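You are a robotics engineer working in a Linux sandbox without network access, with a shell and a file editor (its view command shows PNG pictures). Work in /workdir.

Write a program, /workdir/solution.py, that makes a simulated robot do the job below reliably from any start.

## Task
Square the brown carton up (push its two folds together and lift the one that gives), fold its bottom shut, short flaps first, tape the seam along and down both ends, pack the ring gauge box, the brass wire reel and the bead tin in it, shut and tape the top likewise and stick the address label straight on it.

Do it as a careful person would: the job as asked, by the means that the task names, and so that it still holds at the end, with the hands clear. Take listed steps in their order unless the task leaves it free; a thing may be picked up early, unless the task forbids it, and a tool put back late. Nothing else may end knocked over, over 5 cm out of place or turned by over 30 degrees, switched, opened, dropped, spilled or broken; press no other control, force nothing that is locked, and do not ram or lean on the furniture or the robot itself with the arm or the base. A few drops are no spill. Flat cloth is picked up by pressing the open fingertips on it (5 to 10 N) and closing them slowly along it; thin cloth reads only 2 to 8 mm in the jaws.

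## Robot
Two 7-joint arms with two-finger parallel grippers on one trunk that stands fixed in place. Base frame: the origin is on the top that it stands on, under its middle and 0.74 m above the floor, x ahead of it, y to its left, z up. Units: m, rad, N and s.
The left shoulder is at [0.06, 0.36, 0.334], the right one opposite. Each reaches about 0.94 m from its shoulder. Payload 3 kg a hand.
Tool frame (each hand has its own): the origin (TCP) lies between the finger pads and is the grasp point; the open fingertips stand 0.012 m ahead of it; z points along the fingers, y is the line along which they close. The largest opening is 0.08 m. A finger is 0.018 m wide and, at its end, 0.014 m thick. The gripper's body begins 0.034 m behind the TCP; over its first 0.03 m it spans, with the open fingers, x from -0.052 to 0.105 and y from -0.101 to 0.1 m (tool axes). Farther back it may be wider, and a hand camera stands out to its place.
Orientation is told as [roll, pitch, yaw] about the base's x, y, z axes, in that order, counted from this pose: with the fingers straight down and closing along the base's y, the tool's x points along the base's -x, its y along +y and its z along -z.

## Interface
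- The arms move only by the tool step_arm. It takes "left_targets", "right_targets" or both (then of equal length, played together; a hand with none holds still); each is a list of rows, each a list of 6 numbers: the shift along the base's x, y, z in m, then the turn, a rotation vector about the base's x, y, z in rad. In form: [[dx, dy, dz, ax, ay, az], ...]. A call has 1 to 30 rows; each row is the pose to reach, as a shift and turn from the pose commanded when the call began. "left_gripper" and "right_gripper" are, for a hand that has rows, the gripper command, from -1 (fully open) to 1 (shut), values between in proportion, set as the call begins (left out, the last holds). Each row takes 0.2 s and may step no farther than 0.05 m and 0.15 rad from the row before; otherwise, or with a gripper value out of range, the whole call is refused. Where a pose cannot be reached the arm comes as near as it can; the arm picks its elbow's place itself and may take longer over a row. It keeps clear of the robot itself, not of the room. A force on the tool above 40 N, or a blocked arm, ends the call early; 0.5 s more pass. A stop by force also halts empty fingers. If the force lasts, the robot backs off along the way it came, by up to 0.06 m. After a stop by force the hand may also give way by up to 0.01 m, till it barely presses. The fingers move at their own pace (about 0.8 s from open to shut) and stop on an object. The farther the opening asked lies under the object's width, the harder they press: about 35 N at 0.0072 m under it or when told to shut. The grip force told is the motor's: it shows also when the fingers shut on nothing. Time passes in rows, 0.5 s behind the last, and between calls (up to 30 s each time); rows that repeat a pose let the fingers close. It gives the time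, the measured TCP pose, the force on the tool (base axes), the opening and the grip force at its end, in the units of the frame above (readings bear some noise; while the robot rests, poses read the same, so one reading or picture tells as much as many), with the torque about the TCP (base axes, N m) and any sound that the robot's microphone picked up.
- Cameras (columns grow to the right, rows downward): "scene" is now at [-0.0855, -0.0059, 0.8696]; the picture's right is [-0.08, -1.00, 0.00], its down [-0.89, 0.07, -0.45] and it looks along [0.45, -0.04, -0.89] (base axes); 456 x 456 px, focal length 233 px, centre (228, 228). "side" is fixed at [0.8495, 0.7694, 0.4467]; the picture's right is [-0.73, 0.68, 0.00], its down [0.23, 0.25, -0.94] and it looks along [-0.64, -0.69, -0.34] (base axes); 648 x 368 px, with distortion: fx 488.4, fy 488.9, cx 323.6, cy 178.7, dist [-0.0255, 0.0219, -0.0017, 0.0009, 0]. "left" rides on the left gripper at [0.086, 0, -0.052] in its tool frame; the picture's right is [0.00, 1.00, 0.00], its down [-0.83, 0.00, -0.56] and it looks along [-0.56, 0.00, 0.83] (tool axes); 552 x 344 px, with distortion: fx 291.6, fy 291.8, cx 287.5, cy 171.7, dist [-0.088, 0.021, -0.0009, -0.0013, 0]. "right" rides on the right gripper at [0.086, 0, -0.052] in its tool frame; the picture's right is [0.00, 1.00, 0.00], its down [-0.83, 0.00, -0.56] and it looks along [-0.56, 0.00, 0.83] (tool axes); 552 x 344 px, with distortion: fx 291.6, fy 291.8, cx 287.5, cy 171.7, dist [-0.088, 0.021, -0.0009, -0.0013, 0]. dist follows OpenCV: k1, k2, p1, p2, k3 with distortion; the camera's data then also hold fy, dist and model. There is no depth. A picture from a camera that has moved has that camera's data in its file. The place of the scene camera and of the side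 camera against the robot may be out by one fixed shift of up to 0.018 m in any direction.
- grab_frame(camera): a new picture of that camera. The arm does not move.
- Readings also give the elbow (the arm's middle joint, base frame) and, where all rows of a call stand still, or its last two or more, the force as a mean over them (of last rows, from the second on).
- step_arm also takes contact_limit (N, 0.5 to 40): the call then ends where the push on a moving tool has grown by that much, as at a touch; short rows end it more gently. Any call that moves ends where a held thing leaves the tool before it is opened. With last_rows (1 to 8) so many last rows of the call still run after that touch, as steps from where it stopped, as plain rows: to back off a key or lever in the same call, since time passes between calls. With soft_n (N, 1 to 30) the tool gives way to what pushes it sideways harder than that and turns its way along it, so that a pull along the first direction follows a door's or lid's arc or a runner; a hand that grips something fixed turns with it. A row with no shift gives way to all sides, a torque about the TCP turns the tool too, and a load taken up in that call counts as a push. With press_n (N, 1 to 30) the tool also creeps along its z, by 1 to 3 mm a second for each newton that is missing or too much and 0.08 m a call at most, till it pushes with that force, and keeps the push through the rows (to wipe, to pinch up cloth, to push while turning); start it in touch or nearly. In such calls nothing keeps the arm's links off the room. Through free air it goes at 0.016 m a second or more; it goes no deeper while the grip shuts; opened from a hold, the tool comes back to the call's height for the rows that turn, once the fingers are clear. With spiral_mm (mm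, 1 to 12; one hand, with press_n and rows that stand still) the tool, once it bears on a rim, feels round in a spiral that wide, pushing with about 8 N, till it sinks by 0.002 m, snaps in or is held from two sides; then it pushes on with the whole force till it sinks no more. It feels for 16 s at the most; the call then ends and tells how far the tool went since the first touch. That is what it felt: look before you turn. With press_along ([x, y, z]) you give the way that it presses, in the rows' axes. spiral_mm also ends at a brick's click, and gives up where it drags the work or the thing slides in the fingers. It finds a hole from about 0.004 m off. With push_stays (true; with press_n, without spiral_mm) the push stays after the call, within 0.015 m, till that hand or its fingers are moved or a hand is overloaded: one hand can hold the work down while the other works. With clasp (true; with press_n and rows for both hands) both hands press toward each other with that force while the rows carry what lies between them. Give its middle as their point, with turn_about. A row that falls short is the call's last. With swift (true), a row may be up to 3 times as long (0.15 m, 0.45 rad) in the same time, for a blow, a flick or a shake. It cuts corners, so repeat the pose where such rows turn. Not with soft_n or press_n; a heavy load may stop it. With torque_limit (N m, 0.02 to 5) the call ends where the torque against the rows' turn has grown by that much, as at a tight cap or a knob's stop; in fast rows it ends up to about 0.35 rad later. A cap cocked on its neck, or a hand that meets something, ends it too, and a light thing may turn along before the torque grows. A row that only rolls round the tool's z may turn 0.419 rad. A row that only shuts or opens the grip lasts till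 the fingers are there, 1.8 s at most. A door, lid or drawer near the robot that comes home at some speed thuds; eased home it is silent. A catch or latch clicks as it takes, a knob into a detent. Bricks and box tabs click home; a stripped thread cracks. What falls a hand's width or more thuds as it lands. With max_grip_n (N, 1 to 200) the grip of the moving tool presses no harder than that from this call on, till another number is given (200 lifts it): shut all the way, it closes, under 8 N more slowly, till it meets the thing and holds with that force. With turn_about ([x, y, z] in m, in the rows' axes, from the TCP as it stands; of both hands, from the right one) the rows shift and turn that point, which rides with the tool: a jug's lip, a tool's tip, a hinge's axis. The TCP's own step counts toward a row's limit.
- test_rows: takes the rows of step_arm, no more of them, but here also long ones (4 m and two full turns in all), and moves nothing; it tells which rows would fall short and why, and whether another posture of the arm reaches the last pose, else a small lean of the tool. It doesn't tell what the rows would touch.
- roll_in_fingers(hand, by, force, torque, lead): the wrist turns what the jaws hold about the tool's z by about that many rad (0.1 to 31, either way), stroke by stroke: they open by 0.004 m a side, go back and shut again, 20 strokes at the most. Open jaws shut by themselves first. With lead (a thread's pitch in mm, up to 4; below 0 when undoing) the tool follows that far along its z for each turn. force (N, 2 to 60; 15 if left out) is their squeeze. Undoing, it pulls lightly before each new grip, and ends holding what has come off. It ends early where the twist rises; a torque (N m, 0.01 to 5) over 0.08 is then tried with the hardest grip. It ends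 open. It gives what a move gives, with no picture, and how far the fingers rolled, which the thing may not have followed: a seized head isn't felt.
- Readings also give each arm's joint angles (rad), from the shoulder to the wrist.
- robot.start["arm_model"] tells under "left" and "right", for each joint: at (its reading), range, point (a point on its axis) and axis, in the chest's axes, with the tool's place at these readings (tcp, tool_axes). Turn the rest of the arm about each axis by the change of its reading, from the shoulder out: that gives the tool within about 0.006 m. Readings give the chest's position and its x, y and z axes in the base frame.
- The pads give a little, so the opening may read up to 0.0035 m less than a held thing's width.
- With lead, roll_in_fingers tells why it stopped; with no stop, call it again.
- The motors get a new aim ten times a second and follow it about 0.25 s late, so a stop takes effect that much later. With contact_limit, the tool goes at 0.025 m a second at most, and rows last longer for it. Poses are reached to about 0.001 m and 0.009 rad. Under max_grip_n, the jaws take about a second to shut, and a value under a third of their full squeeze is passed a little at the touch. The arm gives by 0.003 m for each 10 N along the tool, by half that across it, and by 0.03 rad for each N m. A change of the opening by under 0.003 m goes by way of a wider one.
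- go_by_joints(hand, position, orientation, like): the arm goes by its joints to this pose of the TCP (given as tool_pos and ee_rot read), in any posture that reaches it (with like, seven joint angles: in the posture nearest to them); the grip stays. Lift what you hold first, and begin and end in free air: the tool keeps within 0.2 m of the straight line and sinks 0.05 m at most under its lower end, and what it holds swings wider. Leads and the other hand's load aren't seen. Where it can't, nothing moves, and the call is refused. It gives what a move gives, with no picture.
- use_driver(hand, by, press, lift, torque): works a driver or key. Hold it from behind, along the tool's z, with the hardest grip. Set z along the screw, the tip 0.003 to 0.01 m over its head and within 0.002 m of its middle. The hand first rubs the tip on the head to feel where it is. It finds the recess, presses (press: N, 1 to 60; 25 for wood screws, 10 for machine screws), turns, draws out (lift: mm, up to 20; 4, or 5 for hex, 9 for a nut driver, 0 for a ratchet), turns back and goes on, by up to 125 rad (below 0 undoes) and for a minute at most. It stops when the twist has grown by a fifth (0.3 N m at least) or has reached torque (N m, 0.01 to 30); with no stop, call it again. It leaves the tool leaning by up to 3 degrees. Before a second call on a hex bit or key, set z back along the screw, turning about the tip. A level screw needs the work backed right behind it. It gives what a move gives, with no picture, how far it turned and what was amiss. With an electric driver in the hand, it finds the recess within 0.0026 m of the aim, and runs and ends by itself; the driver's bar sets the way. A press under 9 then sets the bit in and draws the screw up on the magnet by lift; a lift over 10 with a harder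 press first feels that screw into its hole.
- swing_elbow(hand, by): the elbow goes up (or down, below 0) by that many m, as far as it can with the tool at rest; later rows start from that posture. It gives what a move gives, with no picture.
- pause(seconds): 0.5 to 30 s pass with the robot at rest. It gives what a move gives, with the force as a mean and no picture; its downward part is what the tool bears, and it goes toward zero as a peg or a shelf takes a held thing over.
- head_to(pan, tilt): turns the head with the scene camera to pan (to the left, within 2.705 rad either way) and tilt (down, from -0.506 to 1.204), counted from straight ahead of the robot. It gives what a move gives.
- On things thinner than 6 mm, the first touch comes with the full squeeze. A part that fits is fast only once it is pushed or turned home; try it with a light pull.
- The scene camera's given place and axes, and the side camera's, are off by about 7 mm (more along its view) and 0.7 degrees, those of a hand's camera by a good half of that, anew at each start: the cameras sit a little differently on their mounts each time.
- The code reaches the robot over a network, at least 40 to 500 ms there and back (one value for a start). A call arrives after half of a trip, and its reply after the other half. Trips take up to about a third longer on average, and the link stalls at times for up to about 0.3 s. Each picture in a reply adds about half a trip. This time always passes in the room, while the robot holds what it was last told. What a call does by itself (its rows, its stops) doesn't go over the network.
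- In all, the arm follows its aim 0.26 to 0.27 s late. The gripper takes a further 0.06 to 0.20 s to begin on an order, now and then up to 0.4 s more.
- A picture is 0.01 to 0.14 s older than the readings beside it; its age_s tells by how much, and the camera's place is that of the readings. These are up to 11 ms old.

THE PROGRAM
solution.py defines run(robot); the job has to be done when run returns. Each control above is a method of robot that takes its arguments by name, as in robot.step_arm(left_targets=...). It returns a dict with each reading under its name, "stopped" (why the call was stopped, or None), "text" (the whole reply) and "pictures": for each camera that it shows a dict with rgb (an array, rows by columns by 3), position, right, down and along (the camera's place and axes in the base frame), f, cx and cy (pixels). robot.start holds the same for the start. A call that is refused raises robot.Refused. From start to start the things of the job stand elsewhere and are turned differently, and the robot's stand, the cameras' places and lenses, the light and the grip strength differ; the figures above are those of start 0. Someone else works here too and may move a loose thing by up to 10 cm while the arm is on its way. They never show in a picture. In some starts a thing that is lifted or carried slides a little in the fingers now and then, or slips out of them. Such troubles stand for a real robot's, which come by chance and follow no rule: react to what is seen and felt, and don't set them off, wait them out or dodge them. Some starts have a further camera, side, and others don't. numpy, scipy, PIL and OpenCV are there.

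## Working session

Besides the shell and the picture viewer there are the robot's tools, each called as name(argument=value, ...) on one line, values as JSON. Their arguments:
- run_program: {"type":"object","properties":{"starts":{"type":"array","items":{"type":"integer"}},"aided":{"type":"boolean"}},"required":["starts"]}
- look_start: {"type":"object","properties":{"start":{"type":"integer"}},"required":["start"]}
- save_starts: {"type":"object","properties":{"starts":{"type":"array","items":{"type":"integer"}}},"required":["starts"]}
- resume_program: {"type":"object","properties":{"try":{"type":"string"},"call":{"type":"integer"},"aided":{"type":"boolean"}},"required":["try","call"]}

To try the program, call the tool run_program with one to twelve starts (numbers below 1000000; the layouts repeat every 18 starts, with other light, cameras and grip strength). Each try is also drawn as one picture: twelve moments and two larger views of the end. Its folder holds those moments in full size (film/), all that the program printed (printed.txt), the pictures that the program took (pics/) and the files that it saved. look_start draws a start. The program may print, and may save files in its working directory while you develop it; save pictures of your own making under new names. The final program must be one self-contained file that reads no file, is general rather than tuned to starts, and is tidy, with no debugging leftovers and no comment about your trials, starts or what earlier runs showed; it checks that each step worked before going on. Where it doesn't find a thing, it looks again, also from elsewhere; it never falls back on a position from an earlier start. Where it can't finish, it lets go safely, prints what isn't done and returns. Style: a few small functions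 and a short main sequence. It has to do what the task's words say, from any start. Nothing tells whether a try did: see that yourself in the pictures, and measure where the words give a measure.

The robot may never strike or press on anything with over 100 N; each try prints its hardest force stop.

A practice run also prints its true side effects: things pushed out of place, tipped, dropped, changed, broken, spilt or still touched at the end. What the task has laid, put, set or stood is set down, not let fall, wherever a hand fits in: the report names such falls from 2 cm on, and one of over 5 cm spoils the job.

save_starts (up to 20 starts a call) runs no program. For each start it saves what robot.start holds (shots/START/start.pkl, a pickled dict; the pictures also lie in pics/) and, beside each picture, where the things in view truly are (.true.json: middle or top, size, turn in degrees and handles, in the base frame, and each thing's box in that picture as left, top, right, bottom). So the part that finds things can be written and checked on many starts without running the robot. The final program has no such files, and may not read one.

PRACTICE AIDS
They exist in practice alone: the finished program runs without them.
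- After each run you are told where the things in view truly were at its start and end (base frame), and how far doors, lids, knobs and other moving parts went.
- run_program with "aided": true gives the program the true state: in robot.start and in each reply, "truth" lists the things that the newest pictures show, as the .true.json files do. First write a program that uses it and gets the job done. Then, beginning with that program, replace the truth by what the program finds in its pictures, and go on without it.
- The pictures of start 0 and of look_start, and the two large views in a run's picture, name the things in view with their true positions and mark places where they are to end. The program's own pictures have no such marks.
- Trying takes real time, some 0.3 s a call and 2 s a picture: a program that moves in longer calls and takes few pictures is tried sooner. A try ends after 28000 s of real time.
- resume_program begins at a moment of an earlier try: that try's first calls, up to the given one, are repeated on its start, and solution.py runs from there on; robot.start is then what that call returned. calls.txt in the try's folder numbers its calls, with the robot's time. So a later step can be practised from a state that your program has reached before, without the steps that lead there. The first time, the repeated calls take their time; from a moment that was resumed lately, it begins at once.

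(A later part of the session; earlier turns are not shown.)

```bash
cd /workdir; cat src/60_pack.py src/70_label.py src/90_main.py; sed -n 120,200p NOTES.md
```

```text
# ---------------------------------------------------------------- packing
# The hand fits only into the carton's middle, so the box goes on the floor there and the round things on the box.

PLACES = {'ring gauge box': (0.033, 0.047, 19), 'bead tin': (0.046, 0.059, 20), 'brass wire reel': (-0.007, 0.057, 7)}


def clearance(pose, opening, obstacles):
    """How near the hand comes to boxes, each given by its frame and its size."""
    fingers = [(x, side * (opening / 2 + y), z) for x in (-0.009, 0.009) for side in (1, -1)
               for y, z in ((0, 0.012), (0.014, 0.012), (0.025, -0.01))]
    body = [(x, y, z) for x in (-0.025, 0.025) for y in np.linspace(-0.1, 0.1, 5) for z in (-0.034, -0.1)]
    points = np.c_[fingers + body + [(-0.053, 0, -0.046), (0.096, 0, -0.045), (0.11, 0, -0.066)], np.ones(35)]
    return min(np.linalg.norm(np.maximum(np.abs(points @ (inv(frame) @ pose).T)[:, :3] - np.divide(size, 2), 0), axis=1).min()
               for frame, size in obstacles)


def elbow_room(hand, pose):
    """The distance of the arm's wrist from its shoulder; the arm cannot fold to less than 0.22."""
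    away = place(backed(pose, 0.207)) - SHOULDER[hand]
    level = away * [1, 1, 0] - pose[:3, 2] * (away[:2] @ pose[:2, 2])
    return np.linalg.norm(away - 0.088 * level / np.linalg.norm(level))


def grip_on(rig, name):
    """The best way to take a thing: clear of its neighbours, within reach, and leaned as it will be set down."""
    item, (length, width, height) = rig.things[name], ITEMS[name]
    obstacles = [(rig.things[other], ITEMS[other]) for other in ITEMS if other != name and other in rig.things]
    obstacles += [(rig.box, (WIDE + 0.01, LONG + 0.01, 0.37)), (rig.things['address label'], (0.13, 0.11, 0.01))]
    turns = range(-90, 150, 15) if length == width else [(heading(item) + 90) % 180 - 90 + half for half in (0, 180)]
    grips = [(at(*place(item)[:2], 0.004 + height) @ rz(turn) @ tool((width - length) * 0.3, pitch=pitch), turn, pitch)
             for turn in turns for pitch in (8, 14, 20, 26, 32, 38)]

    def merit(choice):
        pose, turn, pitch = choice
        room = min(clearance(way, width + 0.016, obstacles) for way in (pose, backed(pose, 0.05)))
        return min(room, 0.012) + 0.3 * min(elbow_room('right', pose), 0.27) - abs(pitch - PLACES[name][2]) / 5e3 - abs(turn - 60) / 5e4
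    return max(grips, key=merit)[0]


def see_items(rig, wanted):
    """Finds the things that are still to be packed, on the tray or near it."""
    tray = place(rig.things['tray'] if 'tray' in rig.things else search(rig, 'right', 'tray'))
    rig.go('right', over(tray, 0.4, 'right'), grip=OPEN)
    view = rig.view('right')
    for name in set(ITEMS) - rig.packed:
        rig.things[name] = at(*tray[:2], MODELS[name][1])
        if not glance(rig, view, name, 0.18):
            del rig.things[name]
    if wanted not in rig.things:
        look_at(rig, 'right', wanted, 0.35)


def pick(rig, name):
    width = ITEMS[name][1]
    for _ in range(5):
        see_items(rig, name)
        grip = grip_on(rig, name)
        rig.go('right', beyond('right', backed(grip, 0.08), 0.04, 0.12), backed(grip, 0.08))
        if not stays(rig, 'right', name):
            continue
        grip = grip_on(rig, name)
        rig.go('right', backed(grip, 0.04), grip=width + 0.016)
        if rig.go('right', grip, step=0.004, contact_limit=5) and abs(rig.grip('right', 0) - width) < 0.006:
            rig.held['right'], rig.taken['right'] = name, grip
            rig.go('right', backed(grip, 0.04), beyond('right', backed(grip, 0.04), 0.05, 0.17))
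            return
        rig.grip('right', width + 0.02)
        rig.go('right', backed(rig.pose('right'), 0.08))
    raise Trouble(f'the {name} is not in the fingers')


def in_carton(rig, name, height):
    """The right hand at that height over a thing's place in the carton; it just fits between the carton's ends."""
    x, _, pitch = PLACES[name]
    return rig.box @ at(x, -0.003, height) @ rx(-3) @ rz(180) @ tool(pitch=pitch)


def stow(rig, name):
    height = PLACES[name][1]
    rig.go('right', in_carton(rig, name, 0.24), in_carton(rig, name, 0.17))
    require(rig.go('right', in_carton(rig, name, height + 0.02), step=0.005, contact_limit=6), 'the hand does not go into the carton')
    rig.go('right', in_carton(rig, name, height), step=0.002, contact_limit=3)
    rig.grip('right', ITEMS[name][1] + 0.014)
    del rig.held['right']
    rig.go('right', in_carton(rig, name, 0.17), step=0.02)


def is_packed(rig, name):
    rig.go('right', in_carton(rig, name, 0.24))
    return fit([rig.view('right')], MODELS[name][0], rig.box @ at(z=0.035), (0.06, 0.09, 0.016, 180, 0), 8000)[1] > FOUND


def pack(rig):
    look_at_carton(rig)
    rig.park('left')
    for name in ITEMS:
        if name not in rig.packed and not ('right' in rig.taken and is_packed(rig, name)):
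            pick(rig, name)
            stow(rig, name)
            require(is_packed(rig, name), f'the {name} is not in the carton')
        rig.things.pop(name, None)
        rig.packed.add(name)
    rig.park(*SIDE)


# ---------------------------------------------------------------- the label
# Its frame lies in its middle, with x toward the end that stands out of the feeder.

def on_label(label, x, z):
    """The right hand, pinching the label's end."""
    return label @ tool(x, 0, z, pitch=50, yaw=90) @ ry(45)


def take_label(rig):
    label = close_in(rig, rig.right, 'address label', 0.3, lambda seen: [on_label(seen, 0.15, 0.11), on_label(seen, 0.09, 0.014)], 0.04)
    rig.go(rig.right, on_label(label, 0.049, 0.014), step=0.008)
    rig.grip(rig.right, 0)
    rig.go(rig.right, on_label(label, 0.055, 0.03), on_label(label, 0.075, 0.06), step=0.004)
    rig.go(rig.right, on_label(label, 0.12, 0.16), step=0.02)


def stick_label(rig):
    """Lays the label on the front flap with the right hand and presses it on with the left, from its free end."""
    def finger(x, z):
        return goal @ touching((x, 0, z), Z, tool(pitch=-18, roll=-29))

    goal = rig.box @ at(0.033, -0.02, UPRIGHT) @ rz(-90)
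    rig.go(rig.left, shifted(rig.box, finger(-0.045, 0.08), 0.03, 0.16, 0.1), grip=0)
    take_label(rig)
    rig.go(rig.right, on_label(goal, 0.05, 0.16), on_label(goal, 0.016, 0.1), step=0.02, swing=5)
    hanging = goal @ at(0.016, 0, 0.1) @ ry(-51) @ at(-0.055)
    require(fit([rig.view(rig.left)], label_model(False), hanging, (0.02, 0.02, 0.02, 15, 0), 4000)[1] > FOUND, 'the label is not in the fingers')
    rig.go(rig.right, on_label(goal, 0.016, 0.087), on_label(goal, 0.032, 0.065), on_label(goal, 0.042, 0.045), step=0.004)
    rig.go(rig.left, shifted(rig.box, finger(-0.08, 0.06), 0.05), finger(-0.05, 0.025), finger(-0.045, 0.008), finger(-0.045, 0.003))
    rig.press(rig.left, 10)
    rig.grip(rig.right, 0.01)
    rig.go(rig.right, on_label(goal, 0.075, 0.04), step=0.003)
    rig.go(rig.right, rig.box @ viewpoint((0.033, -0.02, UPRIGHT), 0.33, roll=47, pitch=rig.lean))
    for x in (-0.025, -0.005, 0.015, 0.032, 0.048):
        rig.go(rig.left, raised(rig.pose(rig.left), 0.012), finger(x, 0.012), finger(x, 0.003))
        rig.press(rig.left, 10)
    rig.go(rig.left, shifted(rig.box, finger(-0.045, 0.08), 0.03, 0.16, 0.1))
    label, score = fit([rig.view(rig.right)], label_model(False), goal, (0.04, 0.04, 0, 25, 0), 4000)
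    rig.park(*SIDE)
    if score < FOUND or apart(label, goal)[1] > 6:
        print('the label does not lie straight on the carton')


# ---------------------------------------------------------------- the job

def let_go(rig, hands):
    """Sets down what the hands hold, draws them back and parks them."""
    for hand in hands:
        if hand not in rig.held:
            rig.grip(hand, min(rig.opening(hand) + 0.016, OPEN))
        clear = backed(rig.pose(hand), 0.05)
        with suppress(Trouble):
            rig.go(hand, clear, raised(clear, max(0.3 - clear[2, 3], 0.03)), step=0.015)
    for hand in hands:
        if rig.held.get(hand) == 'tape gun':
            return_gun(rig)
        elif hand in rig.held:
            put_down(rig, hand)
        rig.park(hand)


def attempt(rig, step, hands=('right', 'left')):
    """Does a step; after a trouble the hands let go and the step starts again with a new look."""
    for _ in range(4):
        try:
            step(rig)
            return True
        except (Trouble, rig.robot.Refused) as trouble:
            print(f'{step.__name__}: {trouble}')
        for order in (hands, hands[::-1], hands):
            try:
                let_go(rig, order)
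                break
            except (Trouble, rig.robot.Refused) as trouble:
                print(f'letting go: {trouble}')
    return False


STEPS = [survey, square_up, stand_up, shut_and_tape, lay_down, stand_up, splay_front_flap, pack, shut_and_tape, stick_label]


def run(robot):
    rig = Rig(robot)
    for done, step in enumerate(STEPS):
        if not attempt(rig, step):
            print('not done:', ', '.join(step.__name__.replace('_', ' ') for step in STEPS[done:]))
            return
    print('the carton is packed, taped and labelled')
```

```bash
cd /workdir; cat dev/scen.py; cat dev/v.sh; ls dev shots
```

```text
"""scen.py LAYOUTS phases [-o] [-a] [=frozen] [spot=x,y,yaw] [bed=x,y,yaw] [lean=a]: checks (or optimises) the postures"""
from plan import *
EDGE={11:(.372,0),12:(.372,0),16:(.372,0),13:(.322,0),3:(.75,0),4:(.75,8),5:(.344,43)}
GUN={0:(0.0675,0.559,10),2:(0.062,0.641,-10),6:(0.016,0.56,10),11:(0.037,0.641,-9.5),12:(0.016,0.56,10),16:(0.037,0.641,-9.5),13:(-0.04,0.595,1),3:(0.28,-0.51,180),4:(0.28,-0.51,177),5:(-0.38,0.34,43)}
GUNPTS = np.array([(0, 0, 0, 1), (.04, -.03, 0, 1), (.105, -.053, 0, 1), (.2, -.026, 0, 1), (.28, -.026, 0, 1)]); GUNRAD = np.array([.02, .03, .056, .016, .016])
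def record(k, phases, G=None, over={}):
    G = G or program(); at, rz = G['at'], G['rz']; f = Ideal(G); f.rig = rig = G['Rig'](f); T = layout(k); fr = lambda n: at(*T[n]['centre']) @ rz(T[n]['yaw'])
    G['Rig'].view = lambda s, h: None
    if not hasattr(G['Rig'], 'p0'): G['Rig'].p0 = G['Rig'].posture
    def posture(s, h, pose, purpose): f.purpose = purpose; s.p0(h, pose, purpose)
    G['Rig'].posture = posture
    g = GUN.get(k, GUN[0]); known = {'tape gun': at(*g[:2], .029) @ rz(g[2]), 'address label': fr('address label') @ rz(-90), **{n: fr(n) for n in G['ITEMS']}}
    known['tray'] = at(*np.mean([known[n][:2, 3] for n in G['ITEMS']], axis=0), .012) @ rz(T['bead tin']['yaw']); c = T.get('brown carton', {'centre': [.25, .135], 'yaw': 90} if k != 3 else {'centre': [.096, -.185], 'yaw': -90})
    known['flat carton'] = at(*c['centre'][:2]) @ rz(c['yaw'] - 90)
    if k in (3, 4): known['leaflet'] = at(*T['carton leaflet']['centre'][:2]) @ rz(T['carton leaflet']['yaw'] - 90)
    rig.things = dict(known); f.rows[0]['things'] = dict(known)
    def glance(rig, view, name, reach=0):
        if name in G['ITEMS']: rig.things[name] = rig.things['tray'] @ np.linalg.inv(known['tray']) @ known[name]
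        return True
    G.update(require=lambda c, m: None, glance=glance, fit=lambda v, m, guess, *a: (guess, 1.0), tape_shows=lambda *a: True); G.setdefault('is_packed0', G['is_packed']); G.setdefault('stow0', G['stow'])
    G['is_packed'] = lambda rig, n: G['is_packed0'](rig, n) and 'right' in rig.taken and rig.held.get('last') == n
    G['stow'] = lambda rig, n: (G['stow0'](rig, n), rig.held.update(last=n))
    G['recognise'] = lambda rig, v, st: st[0] if st[0][1:3] == (90, 90) else st[-1]; G['attempt'] = lambda rig, f, *a: f(rig) or True
    d, yaw = EDGE.get(k, (.422, 0)); E = rz(yaw) @ at(d); G['settle'](rig, E)
    if k in (3, 4) and 'make' not in phases: over = {'leaflet': [.6, .25, 180], 'tape gun': [g[0], g[1] - .15, g[2]], **over}
    for n, v in over.items():
        if n in ('spot', 'bed'): setattr(rig, n, at(*v[:2]) @ rz(v[2]))
        elif n == 'lean': rig.lean = v[0]
        elif n == 'var': pass
        elif n == 'swap': rig.left, rig.right = ('right', 'left') if v[0] else ('left', 'right')
        else: rig.things[n] = at(*v[:2], known[n][2, 3]) @ rz(v[2])
    if 'var' in over:
        V = np.diag([(1, 1, 1, 1), (1, -1, 1, 1), (-1, -1, 1, 1), (-1, 1, 1, 1)][int(over['var'][0])]); rig.spot, rig.bed = rig.spot @ V, rig.bed @ V; rig.left, rig.right = ('left', 'right') if rig.spot[1, 1] > 0 else ('right', 'left')
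        pr = lambda P: P @ np.diag([1, np.sign(np.linalg.det(P)), 1, 1]); u0, p1, a0 = G['unwound'], G['Rig'].posture, G['apart']
        G['unwound'] = lambda h, P: u0(h, pr(P)); G['Rig'].posture = lambda s, h, P, n: p1(s, h, pr(P), n); G['apart'] = lambda a, b: a0(pr(a), pr(b))
    S, L, U, R = G['Standing'], G['Lying'], G['UPSIDE_DOWN'], G['UPRIGHT']
    first = {'square': G['FLAT'], 'stand': L(90), 'shut': S(U, 0, 0, 0), 'lay': S(U, 90, 90, 90, True), 'stand2': L(90, True), 'splay': S(R, 0, 0, 0), 'pack': S(R, G['SPLAY'], 0, 0), 'shut2': S(R, G['SPLAY'], 0, 0)}
    steps = G['STEPS']; steps = {x.__name__.split('_')[0] + ('2' if x in steps[:i] else ''): x for i, x in enumerate(steps)}
    def tape(rig, rim):
        b = rig.box; P = b @ at(0, .2, rim + .02) @ G['rx'](-10) @ G['GUN_UPRIGHT'] @ G['ON_ROLLER']; rig.held[rig.left] = 'tape gun'
        rig.posture(rig.right, b @ G['touching']((0, -.082, rim + .006), G['Z'], G['tool'](roll=10, yaw=90)), 'back flap'); rig.posture(rig.left, P, 'taping'); G['tape_seam'](rig, b, rim)
    extra = {'tape': lambda r: tape(r, U), 'tape2': lambda r: tape(r, R), 'short': lambda r: G['fold_short_flaps'](r, r.box, U), 'short2': lambda r: G['fold_short_flaps'](r, r.box, R),
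             'long': lambda r: G['fold_long_flaps'](r, r.box, S(U, 0, 0, 62)), 'long2': lambda r: G['fold_long_flaps'](r, r.box, S(R, G['SPLAY'], 0, 62))}
    first.update(tape=S(U, 90, 90, 90, True), long=S(U, 0, 0, 62), short=S(U, 0, 0, 0)); names = list(steps)[1:]; steps.update(extra)
    for p in (names if phases == ['all'] else phases):
        rig.stages = [first.get(p, S(R, 90, 90, 90, True))]; rig.box = rig.bed if len(rig.stages[0]) == 2 else rig.spot; steps[p](rig)
    feeder = known['address label'] @ at(-.026, 0, -.0375); LOW = np.r_[MOV, HAND]
    def env(r, h, C):
        def gap(frame, size, i=MOV): return boxgap(C[:, i], RAD[i], frame, size).min(1)
        st = set(r['stack']); g = [gap(E @ at(-1, 0, -.05), (2, 3, .1)), gap(feeder, (.12, .12, .075), MOV if 'take_label' in st else LOW)]
        g.append(gap(r['things']['tray'] @ at(z=.005), (.15, .15, .035)))
        if k in (3, 4):
            g.append(gap(E @ at(.5, 0, .5), (1, 3, 3), LOW)); g.append(gap(at(0, -1.5, .5), (3, 1, 3), LOW))
            g.append(gap(r['things']['leaflet'] @ G['BOARD'], (.325, .42, .004), MOV if 'carry_leaflet' in st else LOW))
        if r['held'].get(h) == 'tape gun' and 'tape_seam' in st:
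            gp = (r['P'][h] @ np.linalg.inv(G['ON_GUN']) @ GUNPTS.T).T[:, :3]; u = [boxgap(gp, GUNRAD, feeder, (.12, .12, .075)).min(), gaps(gp, GUNRAD, POLE[:, :3], POLE[:, 3]).min()]
            u += [(np.hypot(*(gp[:, :2] - (.06, y)).T) - GUNRAD - .08).min() for y in (.36, -.36)] + [boxgap(gp, GUNRAD, E @ at(.5, 0, .5), (1, 3, 3)).min()] * (k in (3, 4)); g.append(0 * g[0] + min(u) + .01)
        for o in HANDS:
            if r['held'].get(o) == 'tape gun':
                gp = (r['P'][o] @ np.linalg.inv(G['ON_GUN']) @ GUNPTS.T).T[:, :3]; i = idx('l2', 'l3', 'l4', 'l5', 'l5b') if o == h else MOV; g.append(gaps(C[:, i], RAD[i], gp, GUNRAD).min((-1, -2)))
        if r['stages'] and {'pack', 'shut_and_tape'} & st:
            H = r['stages'][0].rim + (.075 if 'tape_seam' not in st else 0); g.append(.015 + gap(r['box'] @ at(z=H / 2), (.16, .22, H)))
        return np.min(g, 0)
    return f, env
def overrides(): return {a.split('=')[0].replace('_', ' '): [float(x) for x in a.split('=')[1].split(',')] for a in sys.argv[1:] if '=' in a[1:]}
if __name__ == '__main__':
    ks = sys.argv[1].split(','); plans = []
    for k in ks:
        f, env = record(int(k), sys.argv[2].split(','), over=overrides()); plans.append(Plan(f.rows, f.posts, env, '-o' not in sys.argv))
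    if '-o' in sys.argv:
        out = optimise(plans, start_free=True)
        for key, like in out.items(): print(*key, like.tolist())
        if '-w' in sys.argv:
            import re; s = open('/workdir/src/10_core.py').read(); P = program()['POSTURES']
            for (name, h), like in out.items():
                v = list(P[name]); v[f.rig.left != 'left'] = [float(x) + 0 for x in like]; s = re.sub(rf"    '{name}': \(.*", f"    '{name}': {tuple(v)},".replace('-0.0,', '0.0,'), s)
            open('/workdir/src/10_core.py', 'w').write(s)
    for k, p in zip(ks, plans): print(k, 'total %.1f' % p.report('-a' in sys.argv, k))
# v.sh layout phase "vars" extra...
k=$1; p=$2; vs=$3; shift 3
for v in $vs; do echo "$p var=$v: $(python scen.py $k $p -o var=$v "$@" | grep -E "^$k " | sed -E 's/\[[^]]*\]//; s/jump=[0-9.]*//; s/@[a-z_]*:/@/g' | cut -d' ' -f2- | awk '/=|total|DEAD/' | tr -s ' \n' ' ' | cut -c1-330)"; done
dev:
L.sh
__pycache__
aid.py
box.py
calib.py
calls046.pkl
crop.py
data.py
dry.py
drypack.py
ev.py
ev2.py
ev3.py
fit.py
geo.py
grid.py
kin.py
lib.py
mk.py
mont.py
off.py
opt1.py
opt2.py
pk.py
plan.py
rows.py
scen.py
sight.py
stroke.py
v.sh
vis.py
vk.py

shots:
0
1
10
11
12
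13
14
15
16
17
2
3
4
5
6
7
8
9
```

```bash
cd /workdir; cat dev/plan.py; cat dev/grid.py dev/rows.py; cat dev/mk.py
```

```text
"""records the program's paths with an ideal robot and optimises its postures"""
import sys, glob, json, traceback, numpy as np
from vk import *
np.set_printoptions(precision=2, suppress=True, linewidth=200)
def program(extra=''):
    G = {}; exec(compile(''.join(open(f).read() for f in sorted(glob.glob('/workdir/src/*.py'))) + extra, 'src', 'exec'), G); return G
DOWN = np.diag([-1., 1, -1, 1]); HANDS = ('left', 'right'); SKIP = ('call', 'follow', 'move', 'go', 'grip', 'posture', 'roll', 'press', '<lambda>', '<listcomp>', '<genexpr>', 'hold')
class Ideal:
    Refused = RuntimeError
    def __init__(s, G):
        s.P = {h: fk(h, G['POSTURES']['park'][0]) for h in HANDS}; s.o = dict.fromkeys(HANDS, .08); s.rows = []; s.posts = [(0, h, 'park', np.array(G['POSTURES']['park'][0])) for h in HANDS]; s.start = s.state(); s.rig = None; s.row()
    def state(s, stop=None):
        d = {'stopped': stop, 'text': ''}
        for h, P in s.P.items(): d.update({h + '_tool_pos': P[:3, 3], h + '_ee_rot': Rot.from_matrix((P @ DOWN)[:3, :3]).as_euler('xyz'), h + '_contact_force': np.zeros(3), h + '_torque': np.zeros(3), h + '_opening': s.o[h], h + '_joint angles': np.full(7, 9.)})
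        return d
    def where(s):
        f = [f for f in traceback.extract_stack() if f.filename == 'src' and f.name not in SKIP]; s.stack = [x.name for x in f]; return f'{f[-1].name}:{f[-1].lineno}' if f else 'start'
    def row(s, w='start', force=False):
        if s.rows and not force and all(np.linalg.norm(s.P[h][:3, 3] - s.rows[-1]['P'][h][:3, 3]) < .022 and np.trace(s.P[h][:3, :3].T @ s.rows[-1]['P'][h][:3, :3]) > 2.99 for h in HANDS): return
        s.rows.append({'w': w, 'P': dict(s.P), 'o': dict(s.o), 'stack': getattr(s, 'stack', []), 'box': getattr(s.rig, 'box', None), 'stages': list(getattr(s.rig, 'stages', [])), 'held': dict(getattr(s.rig, 'held', {})), 'things': dict(getattr(s.rig, 'things', {}))})
    def step_arm(s, **k):
        w = s.where(); P0 = dict(s.P); hs = [h for h in HANDS if h + '_targets' in k]; n = len(k[hs[0] + '_targets'])
        for h in hs:
            if h + '_gripper' in k: s.o[h] = .04 * (1 - k[h + '_gripper']) or (.047 if w.startswith('pick') else 0)
        for i in range(n):
            for h in hs:
                r = np.array(k[h + '_targets'][i]); P = P0[h].copy(); P[:3, 3] += r[:3]; P[:3, :3] = Rot.from_rotvec(r[3:]).as_matrix() @ P[:3, :3]; s.P[h] = P
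            if 'contact_limit' in k and w.startswith('tape_seam') and i == int(n * .6): break
            s.row(w, i == n - 1)
        return s.state('as was asked' if 'contact_limit' in k and w[:4] not in ('pick', 'stow', 'push') else None)
    def go_by_joints(s, hand, position, orientation, like):
        P = np.eye(4); P[:3, 3] = position; P[:3, :3] = Rot.from_euler('xyz', orientation).as_matrix(); s.P[hand] = P @ DOWN; w = s.where()
        s.posts.append((len(s.rows), hand, s.purpose, np.array(like))); s.row(w, True); return s.state()
    def grab_frame(s, **k): pass
    def pause(s, **k): return s.state()
def layout(k):
    T = {}
    for f in glob.glob(f'/workdir/shots/{k}/pics/*.true.json'):
        d = json.load(open(f)); d = d if isinstance(d, list) else d.get('things', d)
        for t in d: T[t['name']] = t
    return T
def soft(x, good, scale): return np.maximum(0, (good - x) / scale) ** 2
GOOD = {'lim': (.25, .2), 'sv': (.06, .02), 'err': (-.002, .004), 'own': (.035, .03), 'fore': (.02, .03), 'pole': (.025, .03), 'env': (.03, .025), 'arms': (.075, .04), 'cross': (.04, .03)}
class Stretch:
    """one hand from a posture point to its next"""
    def __init__(s, rows, t0, t1, h, name, like, env, only=False):
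        s.t0, s.t1, s.h, s.name, s.like = t0, t1, h, name, like; R = rows[t0:t1]; s.w = [r['w'] for r in R]
        F = family(h, R[0]['P'][h], .05 if only or name == 'park' else .12, lim=(2.6, 2.6))
        s.dead = not len(F)
        if s.dead: F = like[None]
        if only or name == 'park': F = F[[np.linalg.norm(F - like, axis=1).argmin()]]
        s.Q, sv, err = track(h, F, [r['P'][h] for r in R]); s.C = C = spheres(h, s.Q, np.array([r['o'][h] for r in R]))
        s.m = {'lim': np.minimum(s.Q - LO, HI - s.Q).min(-1), 'sv': sv, 'err': -err, 'own': pair(C, FAR, C, NEAR), 'fore': pair(C, HAND, C, FORE), 'pole': pole(C), 'env': np.stack([env(r, h, C[:, i]) for i, r in enumerate(R)], 1)}
        s.cost = sum(soft(v.min(1), *GOOD[k]) + .5 * soft(v, *GOOD[k]).mean(1) for k, v in s.m.items()); s.i = s.near(like)
    def near(s, like): return np.linalg.norm(s.Q[:, 0] - like, axis=1).argmin()
def between(A, B): return {'arms': pair(A, ARM, B, ARM), 'cross': np.minimum(pair(A, ARM, B, ALLH), pair(A, ALLH, B, ARM))}
class Plan:
    def __init__(s, rows, posts, env, only=False):
        s.S = []; s.rows = rows
        for h in HANDS:
            ps = [p for p in posts if p[1] == h]
            s.S += [Stretch(rows, p[0], t1, h, p[2], p[3], env, only) for p, t1 in zip(ps, [p[0] for p in ps[1:]] + [len(rows)]) if t1 > p[0]]
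    def other(s, st): return np.concatenate([x.C[x.i] for x in s.S if x.h != st.h])[st.t0:st.t1]
    def costs(s, st):
        c = st.cost.copy(); ok = np.flatnonzero(c < c.min() + 12); c += 50; c[ok] -= 50
        c[ok] += sum(soft(v.min(1), *GOOD[k]) + .5 * soft(v, *GOOD[k]).mean(1) for k, v in between(st.C[ok], s.other(st)).items())
        c = np.minimum(c, 30); near = np.linalg.norm(st.Q[:, None, 0] - st.Q[None, :, 0], axis=2) < .3; c = .5 * c + .5 * (near * c).max(1) + 1.0 * (near.sum(1) < 4)
        for x in s.S:
            if x.h == st.h and x.t1 == st.t0: c += jump(st.Q[:, 0] - x.Q[x.i, -1])
            if x.h == st.h and x.t0 == st.t1: c += jump(st.Q[:, -1] - x.Q[x.i, 0])
        return c
    def report(s, all=False, tag=''):
        tot = 0
        for st in sorted(s.S, key=lambda x: x.t0):
            m = {**{k: v[st.i] for k, v in st.m.items()}, **between(st.C[st.i], s.other(st))}; c = sum(soft(v.min(), *GOOD[k]) for k, v in m.items()); tot += c
            bad = [f"{k}{np.minimum(st.Q[st.i, v.argmin()] - LO, HI - st.Q[st.i, v.argmin()]).argmin() + 1 if k == 'lim' else ''}={v.min():.3f}@{st.w[v.argmin()]}" for k, v in m.items() if soft(v.min(), *GOOD[k]) > .55 and not (k == 'env' and st.w[v.argmin()].startswith('fold_short') and v.min() > 0)]
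            j = [np.linalg.norm(st.Q[st.i, 0] - x.Q[x.i, -1]) for x in s.S if x.h == st.h and x.t1 == st.t0]
            if j and j[0] > 2.2: bad.append(f'jump={j[0]:.1f}')
            if bad or all or st.dead: print(tag, st.name, st.h[0].upper(), 'DEAD' if st.dead else str(np.round(st.Q[st.i, 0], 1).tolist()).replace(', ', ' '), *bad)
        return tot
def jump(d): d = np.linalg.norm(d, axis=-1); return .04 * d + .5 * np.maximum(d - 2, 0) ** 2
def optimise(plans, rounds=3, start_free=False):
    """one like-vector for each named posture point, over all plans"""
    names = list(dict.fromkeys((st.name, st.h) for p in plans for st in sorted(p.S, key=lambda x: x.t0) if st.name != 'park' and not any(st.name.startswith(a[1:]) for a in sys.argv if a[0] == '='))); out = {}
    if start_free:
        for p in plans:
            for st in p.S: st.i = st.cost.argmin()
    for _ in range(rounds):
        for key in names:
            sts = [(p, st) for p in plans for st in p.S if (st.name, st.h) == key]; C = [p.costs(st) for p, st in sts]
            cand = np.round(np.vstack([st.Q[np.argsort(c)[:12], 0] for (p, st), c in zip(sts, C)]), 1)
            like = min(cand, key=lambda l: sum(c[st.near(l)] ** 1.5 + .01 * np.linalg.norm(st.Q[st.near(l), 0] - l) for (p, st), c in zip(sts, C))); out[key] = like
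            for p, st in sts: st.i = st.near(like)
    return out
"""grid.py LAYOUT phases key xs ys yaws [overrides]: cost of the best postures for each site"""
import os; os.environ['OMP_NUM_THREADS']=os.environ['OPENBLAS_NUM_THREADS']='1'
from scen import *
import itertools, multiprocessing as mp, io, contextlib
ks, phases, key = sys.argv[1].split(','), sys.argv[2].split(','), sys.argv[3].split(','); xs, ys, yaws = [[float(v) for v in a.split(',')] for a in sys.argv[4:7]]
def one(site):
    plans = []
    for k in ks:
        for ph in (phases if '-s' in sys.argv else [None]):
            f, env = record(int(k), [ph] if ph else phases, over={**overrides(), **{n: site for n in key}}); plans.append(Plan(f.rows, f.posts, env))
    for p in plans:
        if '-p' not in sys.argv:
            for st in p.S:
                if st.name == 'park' and len(st.w) < 3: st.m = {k: v * 0 + 1 for k, v in st.m.items()}
    optimise(plans, rounds=2, start_free=True); out = io.StringIO()
    with contextlib.redirect_stdout(out): c = sum(p.report() for p in plans)
    return c, site, ' '.join(sorted({w.split('@')[0] for w in out.getvalue().split() if '=' in w and 'jump' not in w or w == 'DEAD'}))
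if __name__ == '__main__':
    R = sorted(mp.Pool(2).map(one, list(itertools.product(xs, ys, yaws))))
    for c, site, why in R[:int(os.environ.get('N', 10))]: print(round(c, 1), site, why[:150])
import sys; sys.path.insert(0,'/workdir/dev')
from scen import *
k=int(sys.argv[1]); f, env = record(k, sys.argv[2].split(','), over=overrides()); p=Plan(f.rows,f.posts,env,True)
for st in p.S:
    if st.name==sys.argv[3].replace('_',' ') and (len(sys.argv)<5 or '=' in sys.argv[4] or st.h[0]==sys.argv[4]):
        m={**{k:v[st.i] for k,v in st.m.items()}, **between(st.C[st.i], p.other(st))}
        n=max(1,len(st.w)//30)
        for t in range(0,len(st.w),n): print(st.w[t], f.rows[st.t0+t]['P'][st.h][:3,3].round(3), st.Q[st.i,t].round(1), ' '.join(f'{k}={v[t]:.2f}' for k,v in m.items()))
"""mk.py [first last memrun memphase] -> solution.py with dev hook ; mk.py final -> plain"""
import sys,glob,pickle
a=sys.argv[1:]; src=''.join(open(f).read() for f in sorted(glob.glob('/workdir/src/*.py')))
if a[:1]!=['final']:
    until=max([int(x[1:]) for x in a if x[0]=='@'],default=0); a=[x for x in a if x[0]!='@']
    fake=tuple(x for x in a if x.startswith('see_')); a=[None if x=='-' else x for x in a if x not in fake]+[None]*4; mem=None
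    if a[2]:
        d=glob.glob(f'/workdir/runs/{a[2]}_*')[0]; mem=f'{d}/mem_{a[3] or a[0]}.pkl'; print('resume',d.split('/')[-1],until or pickle.load(open(mem,'rb'))['n'])
    src+=f"\nimport sys; sys.path.insert(0,'/workdir/dev'); import aid\nrun=aid.wrap(globals(),{a[0]!r},{a[1]!r},{mem!r},{fake!r},{until})\n"
open('/workdir/solution.py','w').write(src); compile(src,'s','exec')
```

```bash
cd /workdir; ls shots/3/pics shots/5/pics; python - <<'E'
from PIL import Image
ims=[Image.open(f'/workdir/shots/{k}/pics/000_scene.png').resize((684,684),Image.LANCZOS) for k in (3,5)]
m=Image.new('RGB',(1368,684)); [m.paste(i,(684*j,0)) for j,i in enumerate(ims)]; m.save('/tmp/m.png')
E
```

```text
shots/3/pics:
000_left.json
000_left.png
000_left.true.json
000_right.json
000_right.png
000_right.true.json
000_scene.json
000_scene.png
000_scene.true.json
000_side.json
000_side.png
000_side.true.json

shots/5/pics:
000_left.json
000_left.png
000_left.true.json
000_right.json
000_right.png
000_right.true.json
000_scene.json
000_scene.png
000_scene.true.json
000_side.json
000_side.png
000_side.true.json
```

View /tmp/m.png

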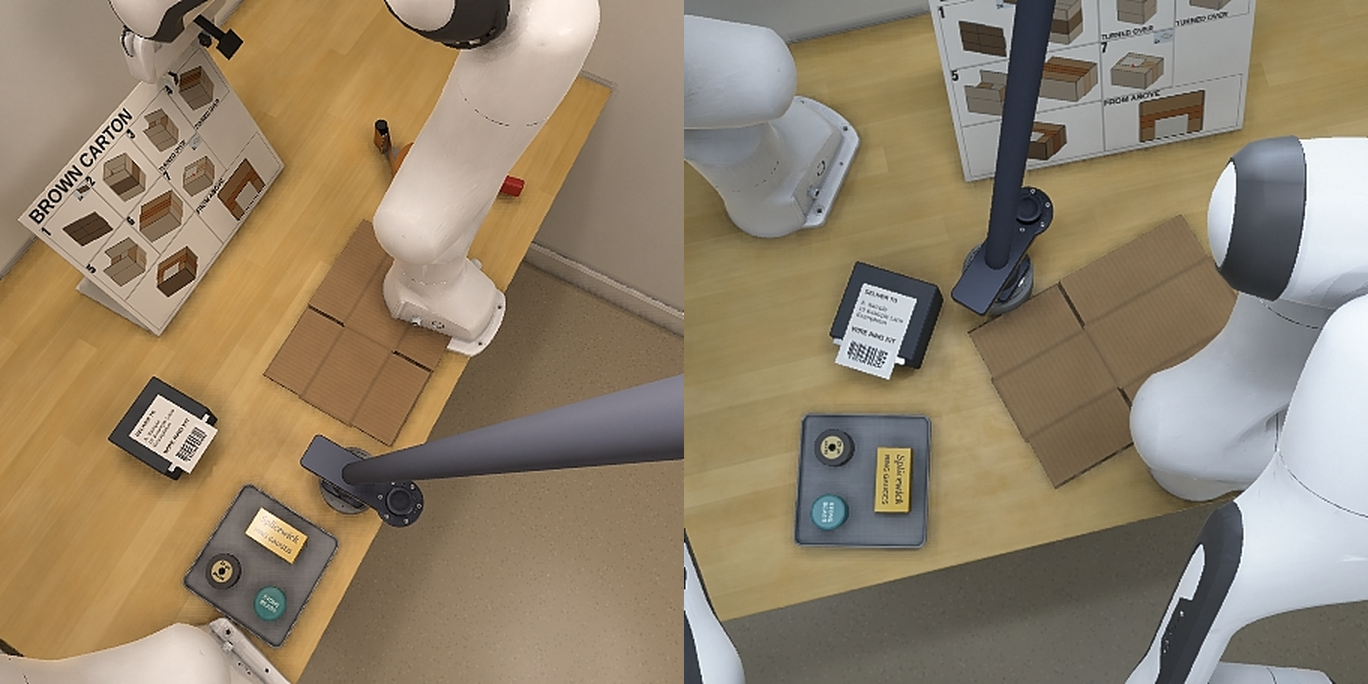

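```bash
cd /workdir; python dev/mk.py; cat dev/aid.py; cat dev/L.sh
```

```text
"""dev hook: logging, phases, truth"""
import numpy as np, pickle, json, traceback, cv2, os, time
np.set_printoptions(precision=4, suppress=True, linewidth=200)
class Spy:
    def __init__(s, robot, n0): s.r = robot; s.n = n0; s.start = robot.start; s.Refused = robot.Refused; s.truth = {}; s.tag = ''; s.last = robot.start; s.until = 0; s.trace = ()
    def __getattr__(s, name):
        def f(**k):
            try:
                if s.n < s.until:
                    n, nm, r = s.tape.pop(0); assert nm == name and n == s.n, f'replay mismatch at {s.n}: {nm} vs {name}'
                    if isinstance(r, str): raise s.Refused(r)
                else: r = getattr(s.r, name)(**k)
            except Exception as e:
                pickle.dump((s.n, name, str(e)), open('tape.pkl', 'ab')); open('log.txt', 'a').write(f'REFUSED {name} {e}\n'); raise
            pickle.dump((s.n, name, r), open('tape.pkl', 'ab'))
            s.n += 1
            if name == 'grab_frame':
                c = k['camera']; s.truth.update({t['name']: t for t in r.get('truth', [])})
                pickle.dump({'pic': r['pictures'][c], 'truth': r.get('truth'), 'state': {a: b for a, b in s.last.items() if a not in ('pictures', 'truth', 'arm_model')}}, open(f'p{s.n:03d}_{s.tag}_{c}.pkl', 'wb'))
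                open('log.txt', 'a').write(f'[{s.n}] pic {c}\n')
            elif 'left_tool_pos' in r:
                s.last = r
                hs = [h for h in ('left', 'right') if h + '_targets' in k or k.get('hand') == h] or ['left', 'right']
                ex = ' '.join(l.replace('hand out of reach, approached as far as the arm can','OOR')[:200] for l in r['text'].split('\n') if not l.startswith(('hardest press', 'left_', 'right_', 'time', 'chest', 'head pan', 'left joints allow', 'right joints allow', 'stops so far', 'stopped', 'truth')))
                why = (r['stopped'] or '').split(';')[0].replace('the force on the tool ', '').replace(' (the readings are from after the stop)', '')[:90]
                for h in hs:
                    g = lambda key, n: np.round(r[h + key], n).tolist()
                    open('log.txt', 'a').write(f"[{s.n}] {name[:2]}{len(k.get(h+'_targets',[]))} {h[0].upper()} p={g('_tool_pos',4)} F={g('_contact_force',1)} T={g('_torque',1)} o={r[h+'_opening']} q={g('_joint angles',1)} {why} {ex}\n".replace(', ', ' '))
                if s.trace and any(fr.name in s.trace for fr in traceback.extract_stack()):
                    s.truth = {}; s.grab_frame(camera='scene'); open('log.txt', 'a').write(f'      {brief(s.truth)}\n')
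            return r
        return f
def truth(rig, cams=('scene', 'left', 'right')):
    rig.robot.truth = {}
    for c in cams:
        if c in ('left', 'right', 'scene') or rig.has_side: rig.robot.grab_frame(camera=c)
    return rig.robot.truth
def brief(T):
    s = ' '.join(f"{n[13:].replace(' flap','').replace('bottom','b').replace('top','t').replace(' wall','W').replace(' ','')}={t['now']:.0f}" for n, t in sorted(T.items()) if 'now' in t)
    c = T.get('brown carton'); i = T.get('brown carton inside')
    s += ''.join(f" {n.split()[-1]}{T[n]['centre']}/{T[n]['yaw']:.0f}/{T[n]['tilt']}".replace(', ', ',') for n in ('ring gauge box', 'bead tin', 'brass wire reel', 'address label') if n in T and T[n]['centre'][1] > -0.03)
    s += ''.join(f" tin/{T[n]['yaw']:.0f}" for n in ('bead tin',) if n in T)
    return f"{s} {c and (c['centre'], c['yaw'], c['tilt'])} {i and (i['top'], i['yaw'])}"
def peek(rig, tag='', cams=('scene', 'side')):
    T = truth(rig, cams); m = f'   [{rig.robot.n}] {tag} {brief(T)}'; print(m); open('log.txt', 'a').write(m + '\n'); return T
def keep(rig): return {k: [tuple(x) for x in v] if k == 'stages' else v for k, v in rig.__dict__.items() if k not in ('robot', 'state', 'views')}
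def load_tape(path):
    f = open(path, 'rb'); out = []
    while True:
        try: out.append(pickle.load(f))
        except EOFError: return out
def wrap(G, first=None, last=None, mem=None, fake=(), until=0):
    def note(m, show=True):
        open('log.txt', 'a').write(m + '\n')
        if show: print(m)
    G['print'] = lambda *a: note(f'!! [{spies[0].n}] ' + ' '.join(map(str, a))[:170]); spies = []
    fit0 = G['fit']
    def fit(views, model, guess, reach, *a):
        P, sc = fit0(views, model, guess, reach, *a); import sys; fr = sys._getframe(1); fr.f_code.co_name[0] == '<' and 'stage' in fr.f_locals and note(f"   stage {tuple(fr.f_locals['stage'])[1:]}", False)
        note(f"   fit {fr.f_code.co_name} {fr.f_locals.get('name', '')} {P[:3, 3].round(4).tolist()} yaw {G['heading'](P @ G['rz'](90)) - 90:.1f} shear {np.degrees(P[:3, 0] @ P[:3, 1]):.1f} score {sc:.2f}", False)
        return P, sc
    G['fit'] = fit
    def after(name, cams):
        f = G[name]
        def g(rig, *a, **k):
            note(f'-- {name}', False); r = f(rig, *a, **k)
            if cams and rig.aided:
                T = truth(rig, cams); note(f'   [{rig.robot.n}] {name} {brief(T)}', False)
            return r
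        g.__name__ = name; G[name] = g
    for n in ('slide', 'give_way', 'look_at_carton', 'fold_long_flaps', 'take_gun', 'tape_seam', 'stow', 'take_label'):
        if n in G: after(n, ('scene',))
    for n in ('pick', 'return_gun', 'push_open', 'fold_short_flaps', 'hold_back_flap', 'let_go'):
        if n in G: after(n, ())
    def run(robot):
        m = pickle.load(open(mem, 'rb')) if mem else {'n': 0, 'vars': {}}
        spy = Spy(robot, m['n']); spies[:] = [spy]; rig = G['Rig'](spy); rig.has_side = 'side' in robot.start.get('pictures', {}); rig.__dict__.update(m['vars']); rig.aided = 'truth' in robot.start; spy.trace = [x[4:] for x in fake]
        if until:
            spy.until = until; spy.tape = [t for t in load_tape(os.path.dirname(mem) + '/tape.pkl') if t[0] >= m['n']]; rig.state = spy.last = m['state']
        if 'stages' in m['vars']: rig.stages = [G['Standing' if len(x) > 2 else 'Lying'](*x) for x in rig.stages]
        rig.has_side = m['vars'].get('has_side', rig.has_side)
        steps = G['STEPS']; names = [f.__name__.split('_')[0] + ('2' if f in steps[:i] else '') for i, f in enumerate(steps)]
        try:
            for f, nm in list(zip(steps, names))[names.index(first) if first else 0: names.index(last) + 1 if last else None]:
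                pickle.dump({'n': spy.n, 'state': rig.state, 'vars': keep(rig)}, open(f'mem_{nm}.pkl', 'wb'))
                spy.tag = nm; print(f'{nm}@{spy.n}', end=' '); open('log.txt', 'a').write(f'== {nm}\n'); ok = G['attempt'](rig, f); G['require'](ok, 'gave up')
            pickle.dump({'n': spy.n, 'state': rig.state, 'vars': keep(rig)}, open('mem_end.pkl', 'wb')); print('== end at call', spy.n)
        except Exception as e:
            print(f'FAILED at call {spy.n}:', repr(e)[:300], ' <- '.join(f'{f.name}:{f.lineno}' for f in traceback.extract_tb(e.__traceback__)[::-1][:5]))
        if last != 'collect': peek(rig, 'final')
    return run
L () 
{ 
    awk -v a=$2 -v b=$3 '{ if (match($0,/^ *\[[0-9]+\]/)) {n=substr($0,RSTART,RLENGTH); gsub(/[^0-9]/,"",n)}; if (n+0>=a && n+0<=b && $0 !~ /\] pic/) print}' $1/log.txt | cut -c1-${4:-210}
}
```

run_program(starts=[121,119], aided=true)

```text
start 121: the program ran to its end; ended at 343 s after 148 calls; force stops 1, the hardest at 48 N; side effects: none; picture: runs/056_start121/film.png
truly, at the start (base frame, m): brown carton middle [0.153, 0.143, 0.002], turned 96.0 degrees; ring gauge box middle [0.213, -0.097, 0.019], turned -18.0 degrees; brown carton inside top [0.197, 0.148, 0.079], turned 96.0 degrees; brass wire reel middle [0.147, -0.165, 0.017], turned -18.0 degrees; bead tin middle [0.228, -0.192, 0.018], turned -18.0 degrees; address label middle [0.008, -0.171, 0.075], turned 67.0 degrees; picking tray middle [0.199, -0.14, 0.006], turned -18.0 degrees
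truly, at the end (base frame, m): brown carton middle [0.22, 0.098, 0.127], turned 92.0 degrees; ring gauge box middle [0.213, -0.097, 0.019], turned -18.0 degrees; brown carton inside top [0.143, 0.095, 0.171], turned 92.0 degrees; brass wire reel middle [0.147, -0.165, 0.017], turned -18.0 degrees; bead tin middle [0.228, -0.192, 0.018], turned -18.0 degrees; address label middle [0.008, -0.171, 0.075], turned 67.0 degrees; brown carton front bottom flap middle [0.219, 0.098, 0.215], turned to 1.2 degrees (shut 90.0, open 0.0); brown carton right bottom flap middle [0.141, 0.184, 0.207], turned to 29.1 degrees (shut 90.0, open 0.0); brown carton right wall middle [0.14, 0.202, 0.127], turned to 89.9 degrees (shut 90.0, open 0.0)
truly, parts that move: brown carton back bottom flap turns from 90 (shut) to 0 (open) degrees: 0 at the start, -2.9 to 1.8 on the way, 1.1 at the end; brown carton front bottom flap turns from 90 (shut) to 0 (open) degrees: 0 at the start, -0.2 to 7.2 on the way, 1.2 at the end; brown carton left bottom flap turns from 90 (shut) to 0 (open) degrees: 0 at the start, 0 to 120.7 on the way, 66.6 at the end; brown carton back wall turns from 90 (shut) to 0 (open) degrees: 178 at the start, 45 to 178 on the way, 90.1 at the end; brown carton left wall turns from 90 (shut) to 0 (open) degrees: 2 at the start, 2 to 135 on the way, 89.9 at the end; brown carton back top flap turns from 90 (shut) to 0 (open) degrees: 0 at the start, -1.4 to 11.8 on the way, 0.3 at the end; brown carton left top flap turns from 90 (shut) to 0 (open) degrees: 0 at the start, 0 to 0.1 on the way, 0.1 at the end; brown carton front top flap turns from 90 (shut) to 0 (open) degrees: 0 at the start, -9.6 to 1.7 on the way, -0.2 at the end
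survey@0 square@5 stand@46 shut@65 !! [71] shut_and_tape: a move was stopped in row 8 (right hand): the force on the tool passed its limit at 48 N (the readings are from after the stop); the commanded pose is now 
!! [92] shut_and_tape: the left hand finds nothing to press on
!! [115] shut_and_tape: the left hand finds nothing to press on
!! [138] shut_and_tape: the left hand finds nothing to press on
FAILED at call 146: Trouble('gave up') require:36 <- run:86
   [148] final frontb=1 rightb=29 rightW=90 tin/-18 ([0.22, 0.098, 0.127], 92.0, 90) ([0.143, 0.095, 0.171], 92.0)

start 119: the program ran to its end; ended at 915 s after 375 calls; force stops 0; side effects: none; picture: runs/056_start119/film.png
truly, at the start (base frame, m): brown carton middle [0.156, 0.158, 0.002], turned 60.0 degrees; ring gauge box middle [0.204, -0.205, 0.019], turned 148.0 degrees; brown carton inside top [0.195, 0.136, 0.079], turned 60.0 degrees; brass wire reel middle [0.285, -0.156, 0.017], turned 148.0 degrees; bead tin middle [0.212, -0.11, 0.018], turned 148.0 degrees; address label middle [0.04, -0.133, 0.075], turned 83.0 degrees; brown carton right bottom flap middle [0.321, 0.27, 0.004], turned to -0.0 degrees (shut 90.0, open 0.0); brown carton back bottom flap middle [0.309, 0.242, 0.011], turned to 0.0 degrees (shut 90.0, open 0.0); brown carton back wall middle [0.232, 0.287, 0.011], turned to 178.0 degrees (shut 90.0, open 0.0)
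truly, at the end (base frame, m): brown carton middle [0.207, 0.153, 0.053], turned 79.0 degrees; address label middle [0.311, 0.112, 0.105], turned -11.0 degrees; brown carton right top flap middle [0.298, 0.209, 0.099], turned to 89.9 degrees (shut 90.0, open 0.0); brown carton right wall middle [0.303, 0.247, 0.052], turned to 87.5 degrees (shut 90.0, open 0.0); brown carton back top flap middle [0.322, 0.138, 0.103], turned to 90.2 degrees (shut 90.0, open 0.0); brown carton back wall middle [0.36, 0.131, 0.052], turned to 92.5 degrees (shut 90.0, open 0.0); brown carton front top flap middle [0.245, 0.146, 0.103], turned to 90.2 degrees (shut 90.0, open 0.0); brown carton left top flap middle [0.269, 0.075, 0.099], turned to 89.9 degrees (shut 90.0, open 0.0)
truly, parts that move: brown carton right bottom flap turns from 90 (shut) to 0 (open) degrees: -0 at the start, -0 to 93.7 on the way, 89.7 at the end; brown carton back bottom flap turns from 90 (shut) to 0 (open) degrees: 0 at the start, -1.2 to 90.3 on the way, 90 at the end; brown carton back wall turns from 90 (shut) to 0 (open) degrees: 178 at the start, 45 to 178 on the way, 92.5 at the end; brown carton back top flap turns from 90 (shut) to 0 (open) degrees: 0 at the start, -128 to 90.3 on the way, 90.2 at the end; brown carton front bottom flap turns from 90 (shut) to 0 (open) degrees: 0 at the start, 0 to 90.3 on the way, 90 at the end; brown carton left bottom flap turns from 90 (shut) to 0 (open) degrees: 0 at the start, 0 to 93.7 on the way, 89.7 at the end; brown carton left wall turns from 90 (shut) to 0 (open) degrees: 2 at the start, 2 to 135 on the way, 87.5 at the end; brown carton front top flap turns from 90 (shut) to 0 (open) degrees: 0 at the start, -2.3 to 90.3 on the way, 90.2 at the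 end
survey@0 square@5 stand@46 shut@65 lay@139 stand2@161 splay@180 pack@202 shut2@265 stick@341 == end at call 373
   [375] final backb=90 backt=90 backW=92 frontt=90 leftt=90 rightb=90 rightt=90 rightW=88 box[0.293,0.136,0.019]/-13/0 tin[0.328,0.13,0.048]/-57/0 reel[0.272,0.141,0.047]/-102/0 label[0.311,0.112,0.105]/-11/0 tin/-57 ([0.207, 0.153, 0.053], 79.0, 90) ([0.283, 0.139, 0.008], 79.0)
```

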